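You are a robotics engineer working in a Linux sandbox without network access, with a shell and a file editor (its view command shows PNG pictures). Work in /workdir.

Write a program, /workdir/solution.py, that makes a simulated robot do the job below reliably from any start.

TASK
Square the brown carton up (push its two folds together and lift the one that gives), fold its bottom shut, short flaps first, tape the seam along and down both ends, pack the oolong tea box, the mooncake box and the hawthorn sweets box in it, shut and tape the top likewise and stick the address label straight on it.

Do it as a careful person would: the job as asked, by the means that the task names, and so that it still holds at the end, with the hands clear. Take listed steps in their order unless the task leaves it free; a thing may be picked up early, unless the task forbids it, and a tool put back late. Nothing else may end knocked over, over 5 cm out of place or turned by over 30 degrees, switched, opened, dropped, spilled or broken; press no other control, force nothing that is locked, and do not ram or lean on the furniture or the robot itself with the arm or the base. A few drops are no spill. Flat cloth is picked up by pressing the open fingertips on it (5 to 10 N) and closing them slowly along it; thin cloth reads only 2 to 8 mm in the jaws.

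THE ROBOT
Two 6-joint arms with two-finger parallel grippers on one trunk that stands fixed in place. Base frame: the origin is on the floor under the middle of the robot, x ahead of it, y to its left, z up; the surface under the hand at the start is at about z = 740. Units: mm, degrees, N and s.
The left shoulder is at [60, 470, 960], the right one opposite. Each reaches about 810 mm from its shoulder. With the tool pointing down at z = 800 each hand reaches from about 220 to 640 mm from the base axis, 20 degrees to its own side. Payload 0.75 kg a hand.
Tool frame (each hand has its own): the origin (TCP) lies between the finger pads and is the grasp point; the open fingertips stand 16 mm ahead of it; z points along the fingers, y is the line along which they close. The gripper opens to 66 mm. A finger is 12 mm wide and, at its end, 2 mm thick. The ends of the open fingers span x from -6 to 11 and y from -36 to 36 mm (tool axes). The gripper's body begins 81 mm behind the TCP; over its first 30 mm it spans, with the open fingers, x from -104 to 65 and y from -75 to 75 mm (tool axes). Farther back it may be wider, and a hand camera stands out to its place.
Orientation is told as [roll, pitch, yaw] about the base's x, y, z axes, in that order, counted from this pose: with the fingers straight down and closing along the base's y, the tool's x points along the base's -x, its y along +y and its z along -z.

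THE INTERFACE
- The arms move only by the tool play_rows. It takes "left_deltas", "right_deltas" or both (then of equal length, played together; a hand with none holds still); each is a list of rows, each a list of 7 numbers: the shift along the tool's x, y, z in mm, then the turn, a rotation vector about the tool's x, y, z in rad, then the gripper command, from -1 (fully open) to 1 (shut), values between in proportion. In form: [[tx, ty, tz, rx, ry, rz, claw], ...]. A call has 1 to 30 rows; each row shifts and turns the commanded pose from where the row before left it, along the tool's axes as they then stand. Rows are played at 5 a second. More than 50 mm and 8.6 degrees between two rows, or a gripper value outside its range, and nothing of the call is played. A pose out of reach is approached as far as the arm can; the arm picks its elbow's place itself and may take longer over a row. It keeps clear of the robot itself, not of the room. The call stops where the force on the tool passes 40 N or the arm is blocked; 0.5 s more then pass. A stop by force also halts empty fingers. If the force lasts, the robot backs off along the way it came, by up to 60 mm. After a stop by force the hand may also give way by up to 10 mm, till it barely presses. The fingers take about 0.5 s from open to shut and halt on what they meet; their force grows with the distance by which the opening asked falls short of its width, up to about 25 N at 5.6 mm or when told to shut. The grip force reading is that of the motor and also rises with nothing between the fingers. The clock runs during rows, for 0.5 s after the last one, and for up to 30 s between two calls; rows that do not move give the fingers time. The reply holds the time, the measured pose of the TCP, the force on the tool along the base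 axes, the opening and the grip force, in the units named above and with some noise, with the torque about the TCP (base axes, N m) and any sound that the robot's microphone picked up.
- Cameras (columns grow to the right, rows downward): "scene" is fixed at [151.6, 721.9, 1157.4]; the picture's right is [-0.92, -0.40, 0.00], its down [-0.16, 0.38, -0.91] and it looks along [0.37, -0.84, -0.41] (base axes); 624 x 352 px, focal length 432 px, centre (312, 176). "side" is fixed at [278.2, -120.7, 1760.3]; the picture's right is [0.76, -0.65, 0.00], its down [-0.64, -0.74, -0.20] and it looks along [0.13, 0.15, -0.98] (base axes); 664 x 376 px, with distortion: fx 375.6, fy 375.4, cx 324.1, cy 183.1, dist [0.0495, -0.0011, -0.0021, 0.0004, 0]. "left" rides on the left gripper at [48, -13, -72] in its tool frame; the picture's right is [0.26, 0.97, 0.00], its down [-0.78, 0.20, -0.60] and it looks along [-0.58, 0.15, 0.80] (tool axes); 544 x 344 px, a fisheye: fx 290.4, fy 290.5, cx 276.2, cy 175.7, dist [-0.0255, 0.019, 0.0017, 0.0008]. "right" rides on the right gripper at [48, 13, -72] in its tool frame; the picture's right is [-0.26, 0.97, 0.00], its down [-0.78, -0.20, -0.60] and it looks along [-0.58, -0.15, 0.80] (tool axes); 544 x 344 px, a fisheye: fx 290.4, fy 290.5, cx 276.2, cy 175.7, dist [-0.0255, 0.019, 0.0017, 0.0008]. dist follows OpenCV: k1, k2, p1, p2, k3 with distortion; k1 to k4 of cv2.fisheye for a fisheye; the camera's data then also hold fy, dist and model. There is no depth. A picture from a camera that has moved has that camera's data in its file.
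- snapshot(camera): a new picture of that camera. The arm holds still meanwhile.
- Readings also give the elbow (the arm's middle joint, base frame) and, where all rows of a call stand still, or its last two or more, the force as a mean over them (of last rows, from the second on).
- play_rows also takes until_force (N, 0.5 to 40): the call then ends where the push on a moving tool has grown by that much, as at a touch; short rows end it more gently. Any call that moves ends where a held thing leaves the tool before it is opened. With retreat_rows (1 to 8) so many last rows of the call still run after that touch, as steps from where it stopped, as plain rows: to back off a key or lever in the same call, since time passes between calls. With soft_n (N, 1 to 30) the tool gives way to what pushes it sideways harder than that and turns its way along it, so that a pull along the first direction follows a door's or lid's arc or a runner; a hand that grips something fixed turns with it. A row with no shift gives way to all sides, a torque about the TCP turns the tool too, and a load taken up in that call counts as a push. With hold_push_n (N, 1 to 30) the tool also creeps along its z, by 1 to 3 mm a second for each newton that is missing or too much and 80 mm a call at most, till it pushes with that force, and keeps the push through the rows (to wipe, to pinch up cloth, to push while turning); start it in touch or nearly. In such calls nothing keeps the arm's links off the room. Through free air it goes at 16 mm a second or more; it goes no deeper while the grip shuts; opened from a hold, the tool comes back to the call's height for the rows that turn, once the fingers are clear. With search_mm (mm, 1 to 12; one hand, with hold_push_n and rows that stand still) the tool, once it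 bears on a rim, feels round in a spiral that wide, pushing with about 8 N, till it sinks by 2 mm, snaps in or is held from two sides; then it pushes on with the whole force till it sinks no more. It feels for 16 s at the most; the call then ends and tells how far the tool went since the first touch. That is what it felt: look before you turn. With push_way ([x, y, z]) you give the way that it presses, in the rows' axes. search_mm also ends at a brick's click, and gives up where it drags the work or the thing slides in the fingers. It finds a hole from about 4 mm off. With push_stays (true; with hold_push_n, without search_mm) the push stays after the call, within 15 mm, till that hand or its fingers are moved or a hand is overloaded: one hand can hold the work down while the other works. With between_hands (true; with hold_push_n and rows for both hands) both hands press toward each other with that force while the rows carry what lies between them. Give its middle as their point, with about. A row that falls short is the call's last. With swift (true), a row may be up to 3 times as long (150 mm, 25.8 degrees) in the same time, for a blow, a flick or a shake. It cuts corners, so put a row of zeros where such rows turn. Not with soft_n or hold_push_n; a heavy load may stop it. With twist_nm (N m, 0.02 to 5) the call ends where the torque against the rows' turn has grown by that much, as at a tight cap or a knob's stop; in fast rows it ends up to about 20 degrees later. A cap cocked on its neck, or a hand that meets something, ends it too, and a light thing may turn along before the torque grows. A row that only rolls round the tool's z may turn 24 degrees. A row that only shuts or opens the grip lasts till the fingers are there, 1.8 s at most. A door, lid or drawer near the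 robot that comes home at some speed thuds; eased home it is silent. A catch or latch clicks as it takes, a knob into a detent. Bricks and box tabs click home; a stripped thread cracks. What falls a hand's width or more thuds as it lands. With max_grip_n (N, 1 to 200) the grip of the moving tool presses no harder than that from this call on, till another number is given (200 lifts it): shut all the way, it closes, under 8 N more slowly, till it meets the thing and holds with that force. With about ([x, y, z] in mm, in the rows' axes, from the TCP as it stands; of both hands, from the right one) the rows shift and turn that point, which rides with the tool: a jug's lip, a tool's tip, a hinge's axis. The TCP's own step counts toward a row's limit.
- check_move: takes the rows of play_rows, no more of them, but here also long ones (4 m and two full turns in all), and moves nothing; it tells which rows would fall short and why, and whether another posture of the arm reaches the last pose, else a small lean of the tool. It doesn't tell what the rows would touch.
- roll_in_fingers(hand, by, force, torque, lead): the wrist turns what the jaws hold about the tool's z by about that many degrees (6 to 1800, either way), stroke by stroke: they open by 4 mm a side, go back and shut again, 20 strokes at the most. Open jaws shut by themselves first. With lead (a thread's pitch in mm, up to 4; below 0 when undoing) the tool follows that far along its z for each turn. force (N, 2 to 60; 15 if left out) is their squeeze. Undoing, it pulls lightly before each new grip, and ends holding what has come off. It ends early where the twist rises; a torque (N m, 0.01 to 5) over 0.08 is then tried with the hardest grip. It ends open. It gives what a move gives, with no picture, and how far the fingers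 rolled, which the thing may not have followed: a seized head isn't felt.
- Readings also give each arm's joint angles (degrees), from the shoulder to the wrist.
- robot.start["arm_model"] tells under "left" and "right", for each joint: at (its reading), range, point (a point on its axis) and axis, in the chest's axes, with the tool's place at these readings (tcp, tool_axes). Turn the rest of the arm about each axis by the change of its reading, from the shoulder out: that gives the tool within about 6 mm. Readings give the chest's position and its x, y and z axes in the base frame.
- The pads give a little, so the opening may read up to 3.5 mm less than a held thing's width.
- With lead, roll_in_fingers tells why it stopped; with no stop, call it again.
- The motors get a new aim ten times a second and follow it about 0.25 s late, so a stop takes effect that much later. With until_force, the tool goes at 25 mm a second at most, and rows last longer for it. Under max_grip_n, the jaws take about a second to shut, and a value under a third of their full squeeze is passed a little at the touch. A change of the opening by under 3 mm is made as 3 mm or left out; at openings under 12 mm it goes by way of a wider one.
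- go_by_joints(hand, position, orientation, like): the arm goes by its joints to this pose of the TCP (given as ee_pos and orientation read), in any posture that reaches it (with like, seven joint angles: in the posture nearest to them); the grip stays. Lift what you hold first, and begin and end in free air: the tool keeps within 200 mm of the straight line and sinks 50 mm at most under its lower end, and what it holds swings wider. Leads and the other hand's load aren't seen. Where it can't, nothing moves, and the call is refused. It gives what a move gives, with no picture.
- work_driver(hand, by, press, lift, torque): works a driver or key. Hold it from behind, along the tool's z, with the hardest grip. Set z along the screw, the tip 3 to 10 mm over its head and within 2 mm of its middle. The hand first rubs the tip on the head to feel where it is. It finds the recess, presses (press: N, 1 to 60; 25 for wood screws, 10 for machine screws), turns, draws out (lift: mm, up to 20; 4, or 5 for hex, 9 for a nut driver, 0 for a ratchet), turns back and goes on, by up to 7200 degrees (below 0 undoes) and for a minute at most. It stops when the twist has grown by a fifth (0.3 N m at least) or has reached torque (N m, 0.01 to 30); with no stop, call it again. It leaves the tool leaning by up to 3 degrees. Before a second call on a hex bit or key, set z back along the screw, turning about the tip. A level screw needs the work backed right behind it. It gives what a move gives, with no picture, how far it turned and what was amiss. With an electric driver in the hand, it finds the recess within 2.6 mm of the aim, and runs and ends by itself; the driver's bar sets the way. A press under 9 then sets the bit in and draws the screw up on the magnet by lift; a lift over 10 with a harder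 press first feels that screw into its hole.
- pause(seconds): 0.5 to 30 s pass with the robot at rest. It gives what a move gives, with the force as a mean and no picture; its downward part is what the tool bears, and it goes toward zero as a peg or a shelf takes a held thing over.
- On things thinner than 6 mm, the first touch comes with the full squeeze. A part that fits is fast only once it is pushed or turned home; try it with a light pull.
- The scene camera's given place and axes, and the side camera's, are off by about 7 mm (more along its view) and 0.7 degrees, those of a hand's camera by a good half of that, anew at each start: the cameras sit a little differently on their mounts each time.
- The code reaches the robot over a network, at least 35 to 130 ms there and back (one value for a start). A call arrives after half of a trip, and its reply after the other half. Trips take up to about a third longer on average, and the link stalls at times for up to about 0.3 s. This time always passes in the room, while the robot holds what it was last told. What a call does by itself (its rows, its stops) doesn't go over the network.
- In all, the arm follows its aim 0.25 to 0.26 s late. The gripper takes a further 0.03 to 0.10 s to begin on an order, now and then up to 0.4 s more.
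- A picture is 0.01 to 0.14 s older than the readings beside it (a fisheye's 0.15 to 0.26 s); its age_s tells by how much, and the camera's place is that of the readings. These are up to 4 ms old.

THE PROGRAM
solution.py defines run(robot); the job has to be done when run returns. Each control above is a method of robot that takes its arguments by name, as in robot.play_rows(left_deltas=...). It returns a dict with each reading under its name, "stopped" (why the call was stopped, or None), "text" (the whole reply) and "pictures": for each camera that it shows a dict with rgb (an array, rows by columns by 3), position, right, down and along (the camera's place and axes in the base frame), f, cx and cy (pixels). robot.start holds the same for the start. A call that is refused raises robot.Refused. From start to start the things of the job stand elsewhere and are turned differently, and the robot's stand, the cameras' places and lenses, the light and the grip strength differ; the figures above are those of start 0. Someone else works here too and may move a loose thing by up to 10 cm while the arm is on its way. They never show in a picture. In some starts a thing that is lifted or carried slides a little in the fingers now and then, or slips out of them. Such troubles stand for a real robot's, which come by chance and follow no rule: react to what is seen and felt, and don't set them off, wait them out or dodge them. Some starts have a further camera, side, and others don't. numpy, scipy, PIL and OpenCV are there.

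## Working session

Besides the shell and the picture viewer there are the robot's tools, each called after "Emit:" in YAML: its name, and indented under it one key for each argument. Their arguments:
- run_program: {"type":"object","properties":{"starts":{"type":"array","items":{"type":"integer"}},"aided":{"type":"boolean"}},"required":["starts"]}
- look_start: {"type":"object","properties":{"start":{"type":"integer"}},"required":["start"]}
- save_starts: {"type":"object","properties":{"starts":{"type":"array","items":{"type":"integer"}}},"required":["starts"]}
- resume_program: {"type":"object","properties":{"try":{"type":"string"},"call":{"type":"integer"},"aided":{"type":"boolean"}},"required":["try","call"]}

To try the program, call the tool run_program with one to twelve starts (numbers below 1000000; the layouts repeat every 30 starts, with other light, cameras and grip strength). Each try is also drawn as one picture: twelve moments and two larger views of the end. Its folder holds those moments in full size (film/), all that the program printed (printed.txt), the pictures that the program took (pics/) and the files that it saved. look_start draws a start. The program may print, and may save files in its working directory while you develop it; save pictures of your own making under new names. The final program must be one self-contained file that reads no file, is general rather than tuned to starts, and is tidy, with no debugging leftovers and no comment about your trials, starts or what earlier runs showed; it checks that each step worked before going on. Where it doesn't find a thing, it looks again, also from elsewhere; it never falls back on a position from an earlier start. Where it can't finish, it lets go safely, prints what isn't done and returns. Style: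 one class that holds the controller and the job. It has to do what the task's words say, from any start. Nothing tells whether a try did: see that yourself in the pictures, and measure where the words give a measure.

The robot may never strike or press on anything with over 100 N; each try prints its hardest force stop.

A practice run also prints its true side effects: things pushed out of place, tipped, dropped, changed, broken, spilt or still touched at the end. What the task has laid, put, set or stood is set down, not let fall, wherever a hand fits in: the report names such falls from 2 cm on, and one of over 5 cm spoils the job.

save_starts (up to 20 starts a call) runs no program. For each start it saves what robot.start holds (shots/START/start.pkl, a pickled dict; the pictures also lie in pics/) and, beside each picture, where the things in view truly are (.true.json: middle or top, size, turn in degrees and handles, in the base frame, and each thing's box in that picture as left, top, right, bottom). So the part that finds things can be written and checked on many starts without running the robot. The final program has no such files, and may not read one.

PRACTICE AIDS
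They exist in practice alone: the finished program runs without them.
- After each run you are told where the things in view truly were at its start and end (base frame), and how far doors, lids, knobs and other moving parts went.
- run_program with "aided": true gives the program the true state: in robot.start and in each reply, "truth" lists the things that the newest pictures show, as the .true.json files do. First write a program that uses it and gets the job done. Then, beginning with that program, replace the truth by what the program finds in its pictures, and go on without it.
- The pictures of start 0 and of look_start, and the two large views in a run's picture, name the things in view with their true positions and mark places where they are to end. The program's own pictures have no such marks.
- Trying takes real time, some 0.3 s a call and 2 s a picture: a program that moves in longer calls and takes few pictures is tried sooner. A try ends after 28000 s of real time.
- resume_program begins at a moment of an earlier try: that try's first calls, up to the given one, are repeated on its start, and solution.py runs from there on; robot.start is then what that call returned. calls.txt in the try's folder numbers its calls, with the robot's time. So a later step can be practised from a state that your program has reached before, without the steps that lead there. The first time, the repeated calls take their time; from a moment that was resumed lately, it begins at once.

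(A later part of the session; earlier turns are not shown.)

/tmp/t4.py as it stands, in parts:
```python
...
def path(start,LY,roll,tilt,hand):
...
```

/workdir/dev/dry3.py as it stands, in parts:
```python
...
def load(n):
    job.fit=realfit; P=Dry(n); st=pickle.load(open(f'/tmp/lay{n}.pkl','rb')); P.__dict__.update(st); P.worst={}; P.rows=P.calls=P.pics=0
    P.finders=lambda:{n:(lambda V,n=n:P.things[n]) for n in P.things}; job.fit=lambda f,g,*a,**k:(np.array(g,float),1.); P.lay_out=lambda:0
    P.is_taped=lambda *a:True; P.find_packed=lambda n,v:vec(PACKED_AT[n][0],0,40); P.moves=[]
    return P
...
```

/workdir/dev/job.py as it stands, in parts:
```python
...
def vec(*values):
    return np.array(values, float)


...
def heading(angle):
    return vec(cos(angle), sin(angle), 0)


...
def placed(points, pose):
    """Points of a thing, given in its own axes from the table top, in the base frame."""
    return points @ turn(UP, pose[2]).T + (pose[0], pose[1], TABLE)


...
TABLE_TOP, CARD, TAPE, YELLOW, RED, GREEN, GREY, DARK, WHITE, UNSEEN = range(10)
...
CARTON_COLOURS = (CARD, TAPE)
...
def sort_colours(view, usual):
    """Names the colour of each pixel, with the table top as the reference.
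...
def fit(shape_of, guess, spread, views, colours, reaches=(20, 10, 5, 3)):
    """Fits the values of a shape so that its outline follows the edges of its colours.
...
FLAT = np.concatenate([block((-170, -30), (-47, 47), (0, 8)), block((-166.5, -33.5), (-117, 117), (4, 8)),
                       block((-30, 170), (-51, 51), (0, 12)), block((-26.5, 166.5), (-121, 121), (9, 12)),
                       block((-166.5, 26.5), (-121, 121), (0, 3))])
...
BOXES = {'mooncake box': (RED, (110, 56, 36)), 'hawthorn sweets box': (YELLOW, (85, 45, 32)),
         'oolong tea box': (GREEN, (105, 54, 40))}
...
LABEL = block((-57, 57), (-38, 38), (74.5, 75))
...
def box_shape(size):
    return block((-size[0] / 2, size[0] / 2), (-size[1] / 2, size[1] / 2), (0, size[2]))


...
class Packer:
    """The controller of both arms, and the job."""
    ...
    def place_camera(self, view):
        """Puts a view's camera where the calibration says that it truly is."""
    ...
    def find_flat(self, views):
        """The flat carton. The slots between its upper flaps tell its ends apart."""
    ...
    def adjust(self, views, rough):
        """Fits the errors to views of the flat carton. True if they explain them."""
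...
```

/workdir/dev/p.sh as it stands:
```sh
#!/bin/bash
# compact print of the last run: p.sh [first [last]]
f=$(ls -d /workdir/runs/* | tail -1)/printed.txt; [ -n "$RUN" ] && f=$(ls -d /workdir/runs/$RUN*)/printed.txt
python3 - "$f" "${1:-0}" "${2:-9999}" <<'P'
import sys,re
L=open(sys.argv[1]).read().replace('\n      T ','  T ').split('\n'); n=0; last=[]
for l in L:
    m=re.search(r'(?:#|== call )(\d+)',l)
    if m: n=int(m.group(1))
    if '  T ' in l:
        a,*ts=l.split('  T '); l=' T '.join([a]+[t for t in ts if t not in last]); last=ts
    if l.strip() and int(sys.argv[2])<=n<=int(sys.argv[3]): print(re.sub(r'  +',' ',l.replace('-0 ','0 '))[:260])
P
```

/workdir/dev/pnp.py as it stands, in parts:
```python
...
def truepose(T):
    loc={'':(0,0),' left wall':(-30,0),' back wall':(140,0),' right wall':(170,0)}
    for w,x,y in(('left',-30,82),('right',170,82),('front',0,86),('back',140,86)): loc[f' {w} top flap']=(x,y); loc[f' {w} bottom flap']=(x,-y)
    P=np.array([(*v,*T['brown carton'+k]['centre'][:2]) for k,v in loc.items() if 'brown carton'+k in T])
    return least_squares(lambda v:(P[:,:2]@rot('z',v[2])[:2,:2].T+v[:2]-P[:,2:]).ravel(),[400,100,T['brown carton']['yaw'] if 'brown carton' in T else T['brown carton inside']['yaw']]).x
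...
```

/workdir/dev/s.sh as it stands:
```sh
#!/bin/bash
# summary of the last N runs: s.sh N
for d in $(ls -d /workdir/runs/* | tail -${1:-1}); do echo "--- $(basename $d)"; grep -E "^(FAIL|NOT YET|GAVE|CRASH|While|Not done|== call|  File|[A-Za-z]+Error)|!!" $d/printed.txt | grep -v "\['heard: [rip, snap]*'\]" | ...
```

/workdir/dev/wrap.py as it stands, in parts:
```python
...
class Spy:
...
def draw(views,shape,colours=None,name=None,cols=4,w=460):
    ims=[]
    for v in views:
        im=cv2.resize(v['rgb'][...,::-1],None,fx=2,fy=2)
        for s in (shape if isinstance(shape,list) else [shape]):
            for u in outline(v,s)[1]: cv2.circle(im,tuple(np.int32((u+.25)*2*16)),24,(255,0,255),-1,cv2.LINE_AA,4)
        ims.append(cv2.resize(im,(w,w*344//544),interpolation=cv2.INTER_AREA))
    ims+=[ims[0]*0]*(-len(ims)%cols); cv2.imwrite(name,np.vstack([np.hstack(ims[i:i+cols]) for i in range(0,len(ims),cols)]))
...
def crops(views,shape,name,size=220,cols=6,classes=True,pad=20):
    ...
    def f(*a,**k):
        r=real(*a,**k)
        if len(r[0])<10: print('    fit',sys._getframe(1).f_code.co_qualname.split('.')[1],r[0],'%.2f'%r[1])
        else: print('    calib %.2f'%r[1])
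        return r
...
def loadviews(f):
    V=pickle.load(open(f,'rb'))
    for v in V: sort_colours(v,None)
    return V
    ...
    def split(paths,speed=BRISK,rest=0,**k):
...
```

Emit:
run_program:
  starts: [1,4,16]
  aided: true

```text
start 1: the program ran to its end; ended at 1152 s after 713 calls; force stops 0; side effects: none; picture: runs/088_start1/film.png
truly, at the start (base frame, mm): brown carton middle [458.0, 223.0, 742.0], turned -2.0 degrees; oolong tea box middle [386.0, -261.0, 760.0], turned 65.0 degrees; brown carton inside top [456.0, 179.0, 813.0], turned -2.0 degrees; mooncake box middle [628.0, -356.0, 758.0], turned 155.0 degrees; hawthorn sweets box middle [402.0, -63.0, 756.0], turned -173.0 degrees; address label middle [615.0, -217.0, 815.0], turned -74.0 degrees; brown carton left wall middle [428.0, 224.0, 748.0], turned to 2.0 degrees (shut 90.0, open 0.0); brown carton left bottom flap middle [425.0, 142.0, 748.0], turned to 0.0 degrees (shut 90.0, open 0.0); brown carton left top flap middle [430.0, 306.0, 748.0], turned to 0.0 degrees (shut 90.0, open 0.0); brown carton front bottom flap middle [455.0, 137.0, 742.0], turned to 0.0 degrees (shut 90.0, open 0.0); brown carton front top flap middle [460.0, 310.0, 742.0], turned to 0.0 degrees (shut 90.0, open 0.0); label feeder middle [640.0, -209.0, 777.0], turned -74.0 degrees; brown carton back wall middle [597.0, 219.0, 751.0], turned to 178.0 degrees (shut 90.0, open 0.0); brown carton back bottom flap middle [595.0, 133.0, 751.0], turned to 0.0 degrees (shut 90.0, open 0.0); brown carton back top flap middle [600.0, 306.0, 751.0], turned to 0.0 degrees (shut 90.0, open 0.0); brown carton right top flap middle [630.0, 301.0, 744.0], turned to -0.0 degrees (shut 90.0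, open 0.0)
truly, at the end (base frame, mm): brown carton middle [284.0, 93.0, 792.0], turned 47.0 degrees; address label middle [345.0, 35.0, 846.0], turned -43.0 degrees; brown carton right top flap middle [383.0, 93.0, 839.0], turned to 90.0 degrees (shut 90.0, open 0.0); brown carton front top flap middle [310.0, 68.0, 843.0], turned to 90.3 degrees (shut 90.0, open 0.0); brown carton right wall middle [407.0, 119.0, 792.0], turned to 88.6 degrees (shut 90.0, open 0.0); brown carton back top flap middle [365.0, 21.0, 843.0], turned to 90.4 degrees (shut 90.0, open 0.0); brown carton left top flap middle [292.0, -3.0, 839.0], turned to 90.1 degrees (shut 90.0, open 0.0); brown carton left wall middle [268.0, -29.0, 792.0], turned to 88.6 degrees (shut 90.0, open 0.0); brown carton back wall middle [391.0, -3.0, 792.0], turned to 91.4 degrees (shut 90.0, open 0.0); red tape gun middle [490.0, 469.0, 769.0], turned 4.0 degrees; label feeder middle [640.0, -209.0, 777.0], turned -74.0 degrees
truly, parts that move: brown carton left wall turns from 90 (shut) to 0 (open) degrees: 2 at the start, 2 to 135 on the way, 88.6 at the end; brown carton left bottom flap turns from 90 (shut) to 0 (open) degrees: 0 at the start, 0 to 143 on the way, 89.7 at the end; brown carton left top flap turns from 90 (shut) to 0 (open) degrees: 0 at the start, 0 to 141.5 on the way, 90.1 at the end; brown carton front bottom flap turns from 90 (shut) to 0 (open) degrees: 0 at the start, 0 to 90.4 on the way, 90 at the end; brown carton front top flap turns from 90 (shut) to 0 (open) degrees: 0 at the start, -108 to 90.4 on the way, 90.3 at the end; brown carton back wall turns from 90 (shut) to 0 (open) degrees: 178 at the start, 45 to 178 on the way, 91.4 at the end; brown carton back bottom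 flap turns from 90 (shut) to 0 (open) degrees: 0 at the start, -6.8 to 90.4 on the way, 90 at the end; brown carton back top flap turns from 90 (shut) to 0 (open) degrees: 0 at the start, -120.8 to 90.4 on the way, 90.4 at the end

start 4: the program ran to its end; ended at 148 s after 136 calls; force stops 0; side effects: none; picture: runs/088_start4/film.png
truly, at the start (base frame, mm): brown carton middle [424.0, 128.0, 742.0], turned -111.0 degrees; oolong tea box middle [517.0, -423.0, 760.0], turned -174.0 degrees; brown carton inside top [382.0, 144.0, 813.0], turned -111.0 degrees; mooncake box middle [345.0, -193.0, 758.0], turned 24.0 degrees; hawthorn sweets box middle [247.0, -393.0, 756.0], turned 169.0 degrees; address label middle [523.0, -270.0, 815.0], turned -83.0 degrees; brown carton left wall middle [435.0, 156.0, 748.0], turned to 2.0 degrees (shut 90.0, open 0.0); brown carton left bottom flap middle [358.0, 186.0, 748.0], turned to 0.0 degrees (shut 90.0, open 0.0); brown carton front bottom flap middle [343.0, 159.0, 742.0], turned to 0.0 degrees (shut 90.0, open 0.0); label feeder middle [549.0, -267.0, 777.0], turned -83.0 degrees; brown carton left top flap middle [512.0, 127.0, 748.0], turned to 0.0 degrees (shut 90.0, open 0.0); brown carton front top flap middle [505.0, 98.0, 742.0], turned to 0.0 degrees (shut 90.0, open 0.0); brown carton back wall middle [374.0, -2.0, 751.0], turned to 178.0 degrees (shut 90.0, open 0.0); brown carton back bottom flap middle [294.0, 28.0, 751.0], turned to 0.0 degrees (shut 90.0, open 0.0); brown carton right wall middle [364.0, -31.0, 744.0], turned to 2.0 degrees (shut 90.0, open 0.0); brown carton back top flap middle [455.0, -33.0, 751.0], turned to 0.0 degrees (shut 90.0, open 0.0)
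truly, at the end (base frame, mm): brown carton middle [424.0, 128.0, 742.0], turned -111.0 degrees; oolong tea box middle [517.0, -423.0, 760.0], turned -174.0 degrees; brown carton inside top [382.0, 144.0, 813.0], turned -111.0 degrees; mooncake box middle [345.0, -193.0, 758.0], turned 24.0 degrees; hawthorn sweets box middle [247.0, -393.0, 756.0], turned 169.0 degrees; address label middle [523.0, -270.0, 815.0], turned -83.0 degrees; brown carton left bottom flap middle [358.0, 186.0, 748.0], turned to 0.0 degrees (shut 90.0, open 0.0); brown carton front bottom flap middle [343.0, 159.0, 742.0], turned to 0.0 degrees (shut 90.0, open 0.0); brown carton left wall middle [435.0, 156.0, 748.0], turned to 2.0 degrees (shut 90.0, open 0.0); label feeder middle [549.0, -267.0, 777.0], turned -83.0 degrees; red tape gun middle [438.0, 419.0, 769.0], turned 14.0 degrees; brown carton back bottom flap middle [294.0, 28.0, 751.0], turned to 0.0 degrees (shut 90.0, open 0.0); brown carton right wall middle [364.0, -31.0, 744.0], turned to 2.0 degrees (shut 90.0, open 0.0); brown carton right top flap middle [441.0, -60.0, 744.0], turned to -0.0 degrees (shut 90.0, open 0.0); brown carton left top flap middle [512.0, 127.0, 748.0], turned to 0.0 degrees (shut 90.0, open 0.0); brown carton back wall middle [374.0, -2.0, 751.0], turned to 178.0 degrees (shut 90.0, open 0.0)
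truly, parts that move: brown carton left wall turns from 90 (shut) to 0 (open) degrees: 2 at the start, 2 to 2 on the way, 2 at the end; brown carton left bottom flap turns from 90 (shut) to 0 (open) degrees: 0 at the start, 0 to 0 on the way, 0 at the end; brown carton front bottom flap turns from 90 (shut) to 0 (open) degrees: 0 at the start, 0 to 0 on the way, 0 at the end; brown carton left top flap turns from 90 (shut) to 0 (open) degrees: 0 at the start, 0 to 0 on the way, 0 at the end; brown carton front top flap turns from 90 (shut) to 0 (open) degrees: 0 at the start, 0 to 0 on the way, 0 at the end; brown carton back wall turns from 90 (shut) to 0 (open) degrees: 178 at the start, 178 to 178 on the way, 178 at the end; brown carton back bottom flap turns from 90 (shut) to 0 (open) degrees: 0 at the start, 0 to 0 on the way, 0 at the end; brown carton right wall turns from 90 (shut) to 0 (open) degrees: 2 at the start, 2 to 2 on the way, 2 at the end

start 16: the program ran to its end; ended at 193 s after 149 calls; force stops 0; side effects: none; picture: runs/088_start16/film.png
truly, at the start (base frame, mm): brown carton middle [489.0, 154.0, 742.0], turned -89.0 degrees; oolong tea box middle [384.0, -142.0, 760.0], turned -139.0 degrees; brown carton inside top [445.0, 154.0, 813.0], turned -89.0 degrees; mooncake box middle [327.0, 2.0, 758.0], turned -73.0 degrees; hawthorn sweets box middle [308.0, -294.0, 756.0], turned -141.0 degrees; address label middle [420.0, -327.0, 815.0], turned -87.0 degrees; brown carton left bottom flap middle [407.0, 183.0, 748.0], turned to 0.0 degrees (shut 90.0, open 0.0); brown carton front bottom flap middle [403.0, 153.0, 742.0], turned to 0.0 degrees (shut 90.0, open 0.0); brown carton left wall middle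 [489.0, 184.0, 748.0], turned to 2.0 degrees (shut 90.0, open 0.0); brown carton back bottom flap middle [404.0, 13.0, 751.0], turned to 0.0 degrees (shut 90.0, open 0.0); brown carton left top flap middle [571.0, 185.0, 748.0], turned to 0.0 degrees (shut 90.0, open 0.0); red tape gun middle [437.0, 385.0, 769.0], turned 15.0 degrees; brown carton back wall middle [491.0, 14.0, 751.0], turned to 178.0 degrees (shut 90.0, open 0.0); brown carton front top flap middle [576.0, 155.0, 742.0], turned to 0.0 degrees (shut 90.0, open 0.0); label feeder middle [446.0, -326.0, 777.0], turned -87.0 degrees; brown carton back top flap middle [577.0, 15.0, 751.0], turned to 0.0 degrees (shut 90.0, open 0.0)
truly, at the end (base frame, mm): brown carton middle [418.0, 153.0, 742.0], turned -90.0 degrees; oolong tea box middle [323.0, -469.0, 760.0], turned -151.0 degrees; brown carton inside top [373.0, 153.0, 813.0], turned -90.0 degrees; mooncake box middle [505.0, -471.0, 758.0], turned 177.0 degrees; hawthorn sweets box middle [308.0, -294.0, 756.0], turned -141.0 degrees; address label middle [420.0, -327.0, 815.0], turned -87.0 degrees; brown carton left bottom flap middle [336.0, 184.0, 748.0], turned to 0.2 degrees (shut 90.0, open 0.0); label feeder middle [446.0, -326.0, 777.0], turned -87.0 degrees; brown carton front bottom flap middle [332.0, 154.0, 742.0], turned to 0.0 degrees (shut 90.0, open 0.0); brown carton left wall middle [418.0, 183.0, 748.0], turned to 2.0 degrees (shut 90.0, open 0.0); red tape gun middle [437.0, 385.0, 769.0], turned 15.0 degrees; brown carton left top flap middle [501.0, 182.0, 748.0], turned to 0.0 degrees (shut 90.0, open 0.0); brown carton front top flap middle [504.0, 152.0, 742.0], turned to 0.0 degrees (shut 90.0, open 0.0); brown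 carton back bottom flap middle [330.0, 14.0, 750.0], turned to 0.4 degrees (shut 90.0, open 0.0); brown carton right bottom flap middle [334.0, -17.0, 744.0], turned to 0.0 degrees (shut 90.0, open 0.0); brown carton back wall middle [417.0, 13.0, 751.0], turned to 178.0 degrees (shut 90.0, open 0.0)
truly, parts that move: brown carton left bottom flap turns from 90 (shut) to 0 (open) degrees: 0 at the start, 0 to 0.5 on the way, 0.2 at the end; brown carton front bottom flap turns from 90 (shut) to 0 (open) degrees: 0 at the start, -0.1 to 0 on the way, 0 at the end; brown carton left wall turns from 90 (shut) to 0 (open) degrees: 2 at the start, 2 to 2 on the way, 2 at the end; brown carton back bottom flap turns from 90 (shut) to 0 (open) degrees: 0 at the start, 0 to 0.5 on the way, 0.4 at the end; brown carton left top flap turns from 90 (shut) to 0 (open) degrees: 0 at the start, 0 to 0 on the way, 0 at the end; brown carton back wall turns from 90 (shut) to 0 (open) degrees: 178 at the start, 178 to 178 on the way, 178 at the end; brown carton front top flap turns from 90 (shut) to 0 (open) degrees: 0 at the start, 0 to 0 on the way, 0 at the end; brown carton back top flap turns from 90 (shut) to 0 (open) degrees: 0 at the start, 0 to 0 on the way, 0 at the end
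```

```bash
cd /workdir; dev/s.sh 3
```

```text
--- 088_start1
[36 find things] [128 square carton] [143 stand it on end] 
NOT YET #253 shut and tape bottom
 !!#274 ['stopped in row 10 (left hand): held thing left tool; commanded pose is now measured one']
 !!#292 ['stopped in row 9 (left hand): held thing left tool; commanded pose is now measured one']
[361 shut and tape bottom] [385 turn carton over] [408 spread top flaps] [461 pack oolong tea box] [498 pack mooncake box] 
FAIL #516 pack hawthorn sweets box RuntimeError('the hawthorn sweets box is not in hand') [('pack_box', 1617)]
NOT YET #535 pack hawthorn sweets box
[574 pack hawthorn sweets box] [670 shut and tape top] [713 stick label on] 
--- 088_start16
[36 find things] 
NOT YET #108 square carton
NOT YET #149 square carton
GAVE UP early

--- 088_start4
FAIL #60 find things RuntimeError('the oolong tea box is not to be seen') [('survey', 828), ('insist', 778)]
NOT YET #69 find things
FAIL #127 find things RuntimeError('the oolong tea box is not to be seen') [('survey', 828), ('insist', 778)]
NOT YET #136 find things
GAVE UP early
```

```bash
cd /workdir; RUN=088_start1 dev/p.sh 175 262 | sed 's/ top [0-9.]*//'; RUN=088_start1 dev/p.sh 498 536; RUN=088_start16 dev/p.sh 85 | grep -v "find_box\|find_gun\|find_feeder"; RUN=088_start4 dev/p.sh 0 60 | tail -22
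```

```text
NOT YET #108 square the carton T 437 154 742 y-90 t0 
 fit find_flat [439.1 92.1 92.1] 0.91
 fit find_flat [439.3 91.8 270.9] 0.98
 fit find_flat [421.7 62.6 91.5] 0.92
 fit find_flat [421.7 62.2 270.4] 0.98
 fit find_flat [421.7 62.7 91.5] 0.92
 fit find_flat [421.9 62.1 270.3] 0.98
 fit find_carton [420.7 26.6 -89.6 62.4] 0.36
 fit find_carton [419.4 160.2 -89.7 2.2] 0.99
 fit find_flat [419.6 90.5 91.5] 0.92
 fit find_flat [419.9 90.3 270.3] 0.98
NOT YET #149 square the carton T 418 153 742 y-90 t0 
GAVE UP early
 fit find_box [ 273.9 -265.4 59.4] 0.13
 fit find_box [ 526.6 -422.2 6.4] 0.33
 fit find_box [ 525.6 -403.7 171.8] 0.15
 fit find_box [ 449. -398.8 52.3] 0.11
 fit find_box [ 526.7 -425.3 9.8] 0.44
 fit find_box [ 522.5 -420.5 13.7] 0.36
 fit find_box [ 464.9 -411.1 52.9] 0.15
 fit find_box [ 477.2 -346.7 108.2] 0.06
 fit find_box [ 464.8 -359.2 115. ] 0.14
 fit find_box [ 455.8 -272.3 103.5] 0.03
 fit find_box [ 527.7 -417.7 6.1] 0.38
 fit find_box [ 525.5 -400.8 -7.3] 0.20
 fit find_box [ 495.5 -405.8 73.1] 0.14
 fit find_box [ 524.8 -417.8 4.8] 0.49
 fit find_box [ 519.1 -412.7 7.7] 0.47
 fit find_box [ 465. -391.7 108. ] 0.11
 fit find_box [ 527. -419.6 9.5] 0.37
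 fit find_box [ 524.3 -418.2 4.2] 0.25
 fit find_box [ 480.9 -416.8 161. ] 0.10
FAIL #60 find the things RuntimeError('the oolong tea box is not to be seen') [('survey', 828), ('insist', 778)]
 #60 l 425 406 1079 lag -1 0 -2 F 5 -1 2 w 66.1 || r 426 -405 1082 lag 1 1 0 F 5 1 2 w 66.1 T 424 128 742 y-111 t0 
Trying to find the things: the oolong tea box is not to be seenTraceback (most recent call last):
  File "<stdin>", line 2, in <module>
FileNotFoundError: [Errno 2] No such file or directory: '/workdir/runs/088_start1\n/workdir/runs/088_start16/printed.txt'
Traceback (most recent call last):
  File "<stdin>", line 2, in <module>
FileNotFoundError: [Errno 2] No such file or directory: '/workdir/runs/088_start1\n/workdir/runs/088_start16/printed.txt'
```

View /workdir/runs/088_start1/film.png

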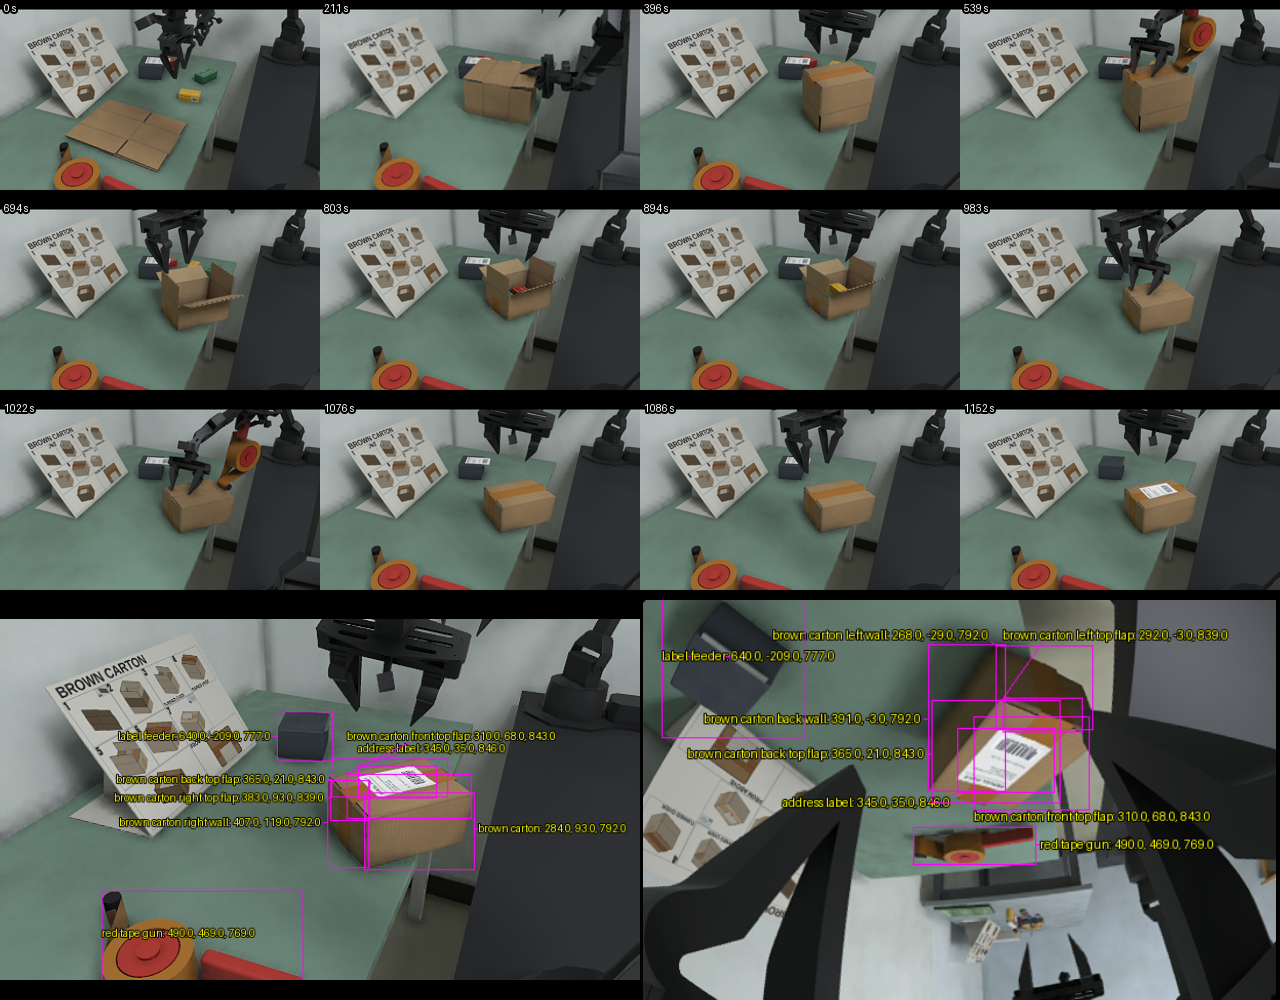

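```bash
cd /workdir; sed -i 's|ls -d /workdir/runs/$RUN\*)|ls -d /workdir/runs/$RUN* \| head -1)|' dev/p.sh; RUN=088_start1 dev/p.sh 175 262 | sed 's/ top [0-9.]*//'; RUN=088_start1 dev/p.sh 498 536 | grep -v find_gun; RUN=088_start16 dev/p.sh 60 108 | grep -v "find_box\|find_gun\|find_feeder" | tail -8
```

```text
 #196 w 23.5 T roller [-116. 3. -76.] model [-89. -3. -74.] lean 0/-6 side 3 carton [-5. 4.]
 !!#198 ['heard: rip']
 #198 w 23.1 T roller [-115. -1. -6.] model [-93. -5. -5.] lean -1/-6 side 1 carton [-5. 4.]
 #200 w 22.0 T roller [-96. 5. 29.] model [-91. -4. 27.] lean -6/-6 side 2 carton [-5. 4.]
 !!#202 ['heard: rip']
 #203 w 22.0 T roller [-80. 11. 12.] model [-80. -1. 10.] lean 4/5 side 2 carton [-5. 4.]
 !!#206 ['heard: rip, rip, rip']
 #206 w 22.0 T roller [89. 11. 11.] model [92. 1. 10.] lean 6/7 side 2 carton [-5. 0.]
 !!#211 ['heard: rip']
 #211 w 22.9 T roller [119. 27. -75.] model [114. -6. -56.] lean 73/79 side 7 carton [-5. 1.]
 !!#213 ['heard: snap']
 fit find_carton [354.6 42.8 48.4 90. 90. 90. 90. ] 0.83
 fit find_carton [354.6 42.8 48.4 90. 90. 90. 90. ] 0.83
 fit find_carton [354.6 42.7 48.4 90.9 86.8 89.7 82.3] 0.83
 fit find_carton [355. 42.1 48.3 70.6 86. 62. 86. ] 0.73
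 fit find_carton [355.3 41.5 48.3 44.4 84.5 7. 87.7] 0.63
 fit find_carton [354.1 43.2 48.6 0.2 85.6 -5.1 86.4] 0.50
 fit find_carton [354. 43.4 48.3 -17.7 80.3 -40. 85.8] 0.48
 fit find_gun [476.9 479.4 4.4] 0.67
NOT YET #253 shut and tape the bottom T 298 89 861 y-132 t90 kb=90 fb=90 lb=90 lw=88 rb=90
 fit find_carton [354.8 43.7 47.9 90. 90. 90. 90. ] 0.86
 fit find_gun [476.6 479.4 4.9] 0.79
 fit take_gun [477.2 477.7 5.4] 0.83
== call 498 t=809 pack the mooncake box T 302 7 792 y54 t90 kb=90 kt=-69 fb=90 ft=-49 lb=89 lw=88 rb=89 T mooncake box [341.0, -69.0, 765.0] yaw=144.0 tilt=0 foot_top_z=[747.0, 783.0]
 fit find_box [ 487. -342.9 97. ] 0.70
 fit find_box [ 482.2 -342.8 96.6] 0.56
 fit find_box [ 478.2 -325. 98.4] 0.29
 fit take_box [ 484.7 -344.3 85.3] 0.36
 fit find_box [ 487.4 -342.8 97.3] 0.67
 fit find_box [ 482.2 -342.6 96.9] 0.57
 fit find_box [ 481.6 -324.3 93.2] 0.32
FAIL #516 pack the hawthorn sweets box RuntimeError('the hawthorn sweets box is not in the hand') [('pack_box', 1617)]
 #516 l 336 318 1065 lag 1 1 0 F -1 0 0 w 66.0 || r 488 -346 880 lag 1 -3 1 F 0 0 -3 w 64.5
Trying to pack the hawthorn sweets box: the hawthorn sweets box is not in the hand
 fit find_carton [368. -28.9 55.3 -72.3 2.1 -53.1 -0.9] 0.77
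 fit find_box [ 486.9 -342.9 97.1] 0.70
 fit find_box [ 481.8 -342.7 95.6] 0.62
 fit find_box [ 482.7 -324.8 92.1] 0.36
NOT YET #535 pack the hawthorn sweets box
 fit find_box [ 486.9 -342.9 97. ] 0.68
 fit find_box [ 482. -343.2 96. ] 0.57
 fit find_box [ 482.7 -324.1 91.8] 0.33
 fit take_box [ 484.9 -344.6 84.4] 0.42
 fit find_box [ 486.8 -343. 96.5] 0.64
 fit find_box [ 481.9 -343. 96.1] 0.56
 fit find_box [ 482.5 -324.4 92.3] 0.35
 fit find_carton [367.9 -29.2 55.4 -72.2 1.9 -53.1 -0.5] 0.85
 fit find_flat [421.7 62.6 91.5] 0.92
 fit find_flat [421.7 62.2 270.4] 0.98
 fit find_flat [421.7 62.7 91.5] 0.92
 fit find_flat [421.9 62.1 270.3] 0.98
 fit find_carton [420.7 26.6 -89.6 62.4] 0.36
 fit find_carton [419.4 160.2 -89.7 2.2] 0.99
 fit find_flat [419.6 90.5 91.5] 0.92
 fit find_flat [419.9 90.3 270.3] 0.98
```

```bash
cd /workdir; RUN=088_start1 dev/p.sh 255 330 | sed 's/ top [0-9.]*//' | cut -c1-130; sed -n '268,276p;286,294p' runs/088_start1/calls.txt | tr '\n' ';'; ls runs/088_start1; RUN=084_start4 dev/p.sh 560 584
```

```text
 !!#274 ['stopped in row 10 (left hand): the held thing left the tool; the commanded pose is now the measured one']
 fit find_gun [486.5 456.4 9.3] 0.68
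 fit take_gun [487.2 455.6 8.9] 0.83
 !!#292 ['stopped in row 9 (left hand): the held thing left the tool; the commanded pose is now the measured one']
 fit find_gun [498.2 437.2 7.5] 0.80
 fit take_gun [498.9 436.1 6.8] 0.84
 fit gauge_gun [ 7.7 0.4 3.1 -3.8 2.2 0. ] 0.81
 #317 w 23.5 T roller [-118. -7. -80.] model [-87. -10. -75.] lean 1/-6 side 2 carton [-5. 0.]
 !!#319 ['heard: rip']
 #319 w 23.1 T roller [-115. -4. -9.] model [-92. -9. -6.] lean -1/-6 side 1 carton [-5. 0.]
 !!#321 ['heard: rip']
 #321 w 21.8 T roller [-96. -4. 28.] model [-89. -10. 29.] lean -6/-6 side 1 carton [-5. 0.]
 #324 w 21.8 T roller [-84. 6. 11.] model [-81. -6. 9.] lean 4/5 side 1 carton [-5. 0.]
 !!#327 ['heard: rip, rip, rip, rip']
 #327 w 21.8 T roller [91. 1. 11.] model [94. -8. 10.] lean 6/7 side 1 carton [-4. 0.]
268 436.3 s play_rows;269 438.3 s play_rows;270 439.3 s play_rows;271 440.3 s play_rows;272 441.3 s play_rows;273 444.2 s play_rows;274 447.9 s play_rows;275 449.5 s play_rows;276 450.8 s play_rows;286 469.3 s play_rows;287 470.3 s play_rows;288 471.2 s play_rows;289 473.2 s play_rows;290 474.2 s play_rows;291 477.4 s play_rows;292 480.2 s play_rows;293 481.8 s play_rows;294 483.2 s play_rows;calls.txt
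film
film.png
pics
printed.txt
solution.py
views007.pkl
views010.pkl
views013.pkl
views016.pkl
views019.pkl
views022.pkl
views025.pkl
views030.pkl
views035.pkl
views038.pkl
views054.pkl
views073.pkl
views086.pkl
views091.pkl
views104.pkl
views109.pkl
views127.pkl
views142.pkl
views155.pkl
views166.pkl
views177.pkl
views181.pkl
views183.pkl
views192.pkl
views228.pkl
views233.pkl
views238.pkl
views243.pkl
views248.pkl
views253.pkl
views260.pkl
views264.pkl
views266.pkl
views282.pkl
views284.pkl
views300.pkl
views302.pkl
views313.pkl
views350.pkl
views355.pkl
views360.pkl
views384.pkl
views397.pkl
views407.pkl
views413.pkl
views425.pkl
views427.pkl
views432.pkl
views455.pkl
views460.pkl
views466.pkl
views468.pkl
views492.pkl
views497.pkl
views503.pkl
views505.pkl
views510.pkl
views530.pkl
views535.pkl
views540.pkl
views542.pkl
views547.pkl
views568.pkl
views573.pkl
views586.pkl
views597.pkl
views608.pkl
views612.pkl
views614.pkl
views622.pkl
views659.pkl
views664.pkl
views669.pkl
views675.pkl
views707.pkl
views712.pkl
 !!#581 ['heard: thud', 'stopped in row 27 (left hand): the held thing left the tool; the commanded pose is now the measured one']
FAIL #582 shut and tape the bottom RuntimeError('the arm was stopped (stopped in row 27 (left hand): the held thing left the tool; the commanded pose is now the measured one)') [('lay_tape', 1452), ('gauge_gun', 1427), ('travel', 710), ('go', 648)]
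 #582 l 347 206 1114 lag 0 0 0 F 0 1 0 w 0.0 || r 438 27 932 lag -1 -2 2 F -4 -6 9 w 60.9 T 339 28 861 y-124 t90 kb=90 fb=90 lb=90 lw=87 rb=90
Trying to shut and tape the bottom: the arm was stopped (stopped in row 27 (left hand): the held thing left the tool; the commanded pose is now the measured one)
 fit find_carton [406.3 -12.2 55.7 90. 90. 90. 90. ] 0.92
 fit find_gun [ 336.5 -340.8 323.8] 0.16
 fit find_gun [234.7 64. 63.4] 0.30
 fit find_gun [ 342.9 -298.4 312.6] 0.13
 fit find_gun [ 342.4 -288.6 312.8] 0.14
 fit find_gun [ 409.9 -337.2 161.6] 0.13
```

```bash
cd /workdir; cat > /tmp/a.py <<'E'
import sys; sys.path.insert(0,'/workdir/dev')
from wrap import *
d='runs/088_start1/'
V=loadviews(d+'views503.pkl')+loadviews(d+'views505.pkl')
crops(V,placed(box_shape((85,45,32)),(487,-343,97)),'/tmp/c1.png',size=200,cols=8,pad=25)
d='runs/088_start4/'
import os; print(sorted(os.listdir(d)))
V=sum((loadviews(d+f) for f in sorted(os.listdir(d)) if f.startswith('views') and 25<=int(f[5:8])<=60),[])
crops([v for v in V if v['camera']!='left'],placed(box_shape((105,54,40)),(517,-423,-174)),'/tmp/c2.png',size=200,cols=8,pad=15)
a,b=cv2.imread('/tmp/c1.png'),cv2.imread('/tmp/c2.png'); cv2.imwrite('/tmp/c.png',np.vstack([a,b[:800]]))
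E
python3 /tmp/a.py
```

```text
['calls.txt', 'film', 'film.png', 'pics', 'printed.txt', 'solution.py', 'views007.pkl', 'views010.pkl', 'views013.pkl', 'views016.pkl', 'views019.pkl', 'views022.pkl', 'views025.pkl', 'views030.pkl', 'views035.pkl', 'views040.pkl', 'views045.pkl', 'views050.pkl', 'views055.pkl', 'views060.pkl', 'views074.pkl', 'views077.pkl', 'views080.pkl', 'views083.pkl', 'views086.pkl', 'views089.pkl', 'views092.pkl', 'views097.pkl', 'views102.pkl', 'views107.pkl', 'views112.pkl', 'views117.pkl', 'views122.pkl', 'views127.pkl']
```

View /tmp/c.png

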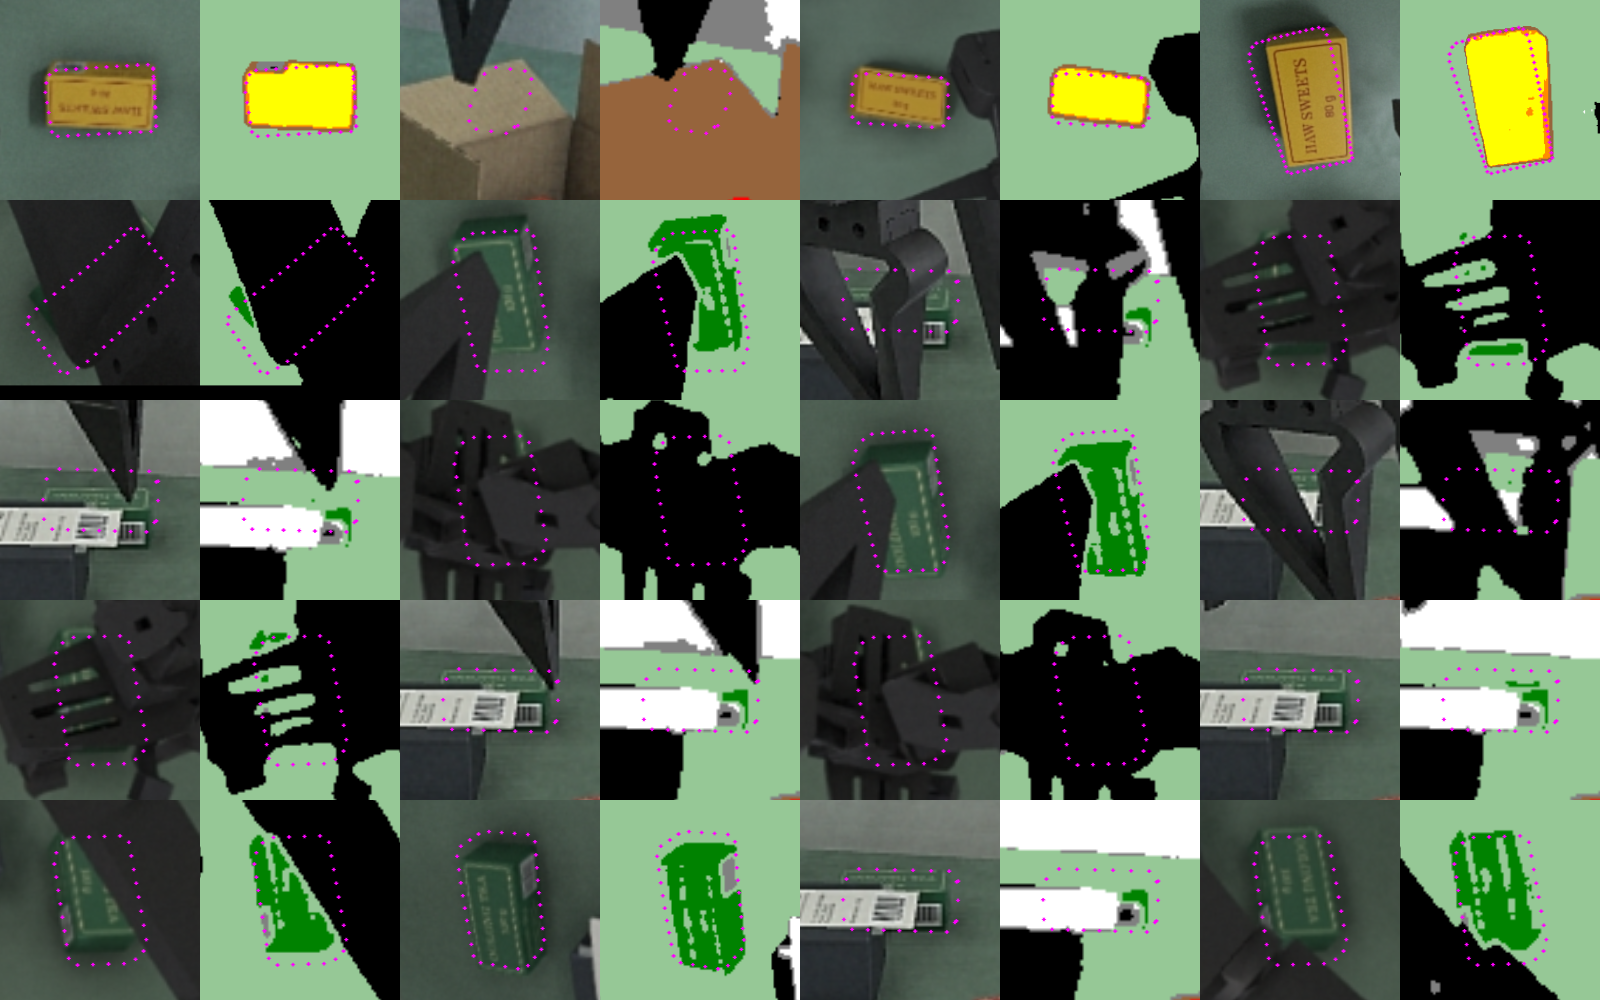

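```bash
cd /workdir; cat > /tmp/a.py <<'E'
import glob,json,collections
S=collections.defaultdict(lambda:collections.defaultdict(list))
for f in glob.glob('/workdir/shots/*/**/*.true.json',recursive=True):
    s=int(f.split('/')[3]); T=json.load(open(f)); T=T if isinstance(T,list) else T.get('things',T)
    for t in T:
        if 'size' in t and s not in S[t['name']][tuple(t['size'])]: S[t['name']][tuple(t['size'])].append(s)
for n,d in S.items():
    if 'flap' in n or 'wall' in n: print(n,len(d)); continue
    print(n,{k:sorted(v)[:6] for k,v in list(d.items())[:14]},len(d))
E
python3 /tmp/a.py | cut -c1-700; ls shots | tr '\n' ' '
```

```text
brown carton {(200.0, 101.0, 4.0): [0, 1, 2, 3, 4, 5]} 1
oolong tea box {(105.0, 54.0, 40.0): [0, 1, 2, 3, 4, 5]} 1
brown carton inside {(188.0, 128.0): [0, 1, 2, 3, 4, 5]} 1
mooncake box {(110.0, 56.0, 36.0): [0, 1, 2, 3, 4, 5]} 1
hawthorn sweets box {(85.0, 45.0, 32.0): [0, 1, 2, 3, 4, 5]} 1
address label {(76.0, 114.0, 0.0): [0, 1, 2, 3, 4, 5]} 1
red tape gun {(307.0, 125.0, 58.0): [3, 5, 8, 10, 11, 13]} 1
label feeder {(120.0, 118.0, 75.0): [0, 1, 4, 5, 6, 9]} 1
leaflet {(420.0, 193.0, 265.0): [8, 10, 17]} 1
0 1 10 11 12 13 14 15 16 17 18 19 2 20 21 22 23 24 25 26 27 28 29 3 4 5 6 7 8 9 
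```

```bash
cd /workdir; ls runs/088_start1/pics | wc -l; ls runs/088_start1/pics | sed -n '300,306p'; RUN=088_start1 dev/p.sh 36 100 | grep -v "find_gun\|find_feeder\|find_flat" | cut -c1-120; RUN=088_start1 dev/p.sh 536 575| grep -v "find_gun\|find_feeder\|find_flat" | cut -c1-200;
```

```text
528
440_side.png
443_left.json
443_left.png
444_right.json
444_right.png
445_scene.json
445_scene.png
== call 36 t=48 find the things T 458 223 742 y-2 t0 
 fit take_box [ 396.4 -254.2 66.4] 0.69
 fit take_box [407.3 -59.5 8.3] 0.87
 fit find_box [ 644.1 -343.1 156. ] 0.75
 fit find_box [ 639.5 -331.5 158. ] 0.30
 fit find_box [399.2 286.2 172.6] 0.26
 fit find_box [ 489.7 -340.4 94.9] 0.76
 fit find_box [ 486.8 -337.8 90.4] 0.62
 fit find_box [ 457.7 -233.6 85.4] 0.19
 fit find_box [ 386.9 -322.4 94.8] 0.52
 fit find_box [ 377.7 -253.6 91.5] 0.26
 fit find_box [ 370.8 -196.9 105.9] 0.13
 fit find_box [ 644.5 -343.5 156. ] 0.77
 fit find_box [ 638.1 -336.9 164.2] 0.30
 fit find_box [ 529.2 -172.4 113.6] 0.11
 fit find_box [ 489.7 -340.3 95.1] 0.72
 fit find_box [ 487. -338.1 91. ] 0.55
 fit find_box [ 458.6 -232.9 88.5] 0.21
 fit find_box [ 385.4 -323.1 92.2] 0.66
 fit find_box [ 378.2 -271.7 89.1] 0.33
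 fit find_box [ 366.6 -200. 89.8] 0.18
 fit find_box [ 644.2 -343.3 156. ] 0.73
 fit find_box [ 638.2 -333.8 161.1] 0.31
 fit find_box [ 528.7 -171.5 115.1] 0.08
 fit find_box [ 489.5 -340.3 94.8] 0.77
 fit find_box [ 487.7 -337.9 90.1] 0.60
 fit find_box [ 459. -231.8 86.7] 0.19
 fit find_box [ 378. -259.7 94.4] 0.23
 fit find_box [ 378.6 -262. 91. ] 0.28
 fit find_box [ 354.5 -131.3 111.2] 0.13
 fit find_carton [420.8 -1.3 -84.4 91.3] 0.92
== call 574 t=900 pack the hawthorn sweets box T hawthorn sweets box [354.0, -33.0, 801.0] yaw=-39.0 tilt=6 foot_top_z=[783.0, 819.0]
 fit find_carton [353.9 42.9 46.6 -71.4 1.1 -52.9 1.5] 0.77
 fit find_carton [353.6 45.1 47.5 -71.7 86. -53. 86. ] 0.76
 fit find_carton [353.6 45.2 47.4 -71.8 14.3 -53. 129.9] 0.72
 fit find_carton [353.7 45.3 47.4 -71.7 301.9 -52.8 121.8] 0.63
 fit find_carton [353.5 45. 47.5 -71.8 14.7 -53.2 144.7] 0.74
 fit find_carton [348.8 54.7 46.9 90. 90. 90. 90. ] 0.84
 fit find_carton [349.4 53.9 46.4 -71.8 90. 90. 90. ] 0.66
 fit find_carton [348.5 54.7 47.2 90. 90. -30.3 90. ] 0.80
 fit take_gun [482.9 478. 4.5] 0.84
 fit gauge_gun [ 3.5 0.3 6.7 -4.9 1.8 0. ] 0.69
```

```bash
cd /workdir; cat > dev/cal.py <<'E'
import sys; sys.path.insert(0,'/workdir/dev')
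from wrap import *
import json,copy
from pnp import truepose
def truth(s):
    T={}
    for f in glob.glob(f'/workdir/shots/{s}/**/*.true.json',recursive=True):
        for t in json.load(open(f)): T[t['name']]=t
    return T
def load(run,upto=35):
    d=glob.glob(f'/workdir/runs/{run}')[0]; s=int(d.split('start')[1])
    class R: start=pickle.load(open(f'/workdir/shots/{s}/start.pkl','rb'))
    P=Packer(R); V=[]
    for f in sorted(glob.glob(d+'/views*.pkl')):
        if int(f.split('views')[1][:-4])<=upto: V+=pickle.load(open(f,'rb'))
    tone={}
    for v in V: P.place_camera(v); tone[v['camera']]=sort_colours(v,tone.get(v['camera']))
    n=len(P.fixed_cameras)+2
    return P,V[:n],V[n:],truth(s)
def true_things(T):
    v=truepose(T); out={'carton':(FLAT,vec(*(v[:2]+70*heading(v[2])[:2]),v[2]),CARTON_COLOURS)}
    for n,(c,size) in BOXES.items():
        if n in T: out[n]=box_shape(size),vec(*T[n]['centre'][:2],T[n]['yaw']),(c,)
    if 'address label' in T: out['feeder']=LABEL,vec(*T['address label']['centre'][:2],T['address label']['yaw']+90),(WHITE,)
    return out
E
cat > /tmp/a.py <<'E'
import sys; sys.path.insert(0,'/workdir/dev')
from cal import *
for run in ('088_start1','088_start4','088_start16','084_start0'):
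    P,V0,V,T=load(run); _,rough=P.find_flat(V0); ok=P.adjust(V,rough); print(run,ok,len(V),P.joint_error['left'],P.joint_error['right'])
    TT=true_things(T)
    for n,(shape,pose,col) in TT.items():
        r,s=fit(lambda v:placed(shape,v),pose,(15,15,15),V[12:],col); print('   ',n,pose,r-pose,'%.2f'%s)
    if run=='088_start1': draw(V[1:12:2]+V[12:],[placed(s,p) for s,p,c in TT.values()],name='/tmp/c.png',cols=4,w=400)
E
python3 /tmp/a.py
```

```text
Traceback (most recent call last):
  File "/tmp/a.py", line 4, in <module>
    P,V0,V,T=load(run); _,rough=P.find_flat(V0); ok=P.adjust(V,rough); print(run,ok,len(V),P.joint_error['left'],P.joint_error['right'])
             ~~~~^^^^^
  File "/workdir/dev/cal.py", line 19, in load
    return P,V[:n],V[n:],truth(s)
                         ~~~~~^^^
  File "/workdir/dev/cal.py", line 8, in truth
    for t in json.load(open(f)): T[t['name']]=t
                                   ~^^^^^^^^
TypeError: string indices must be integers, not 'str'
```

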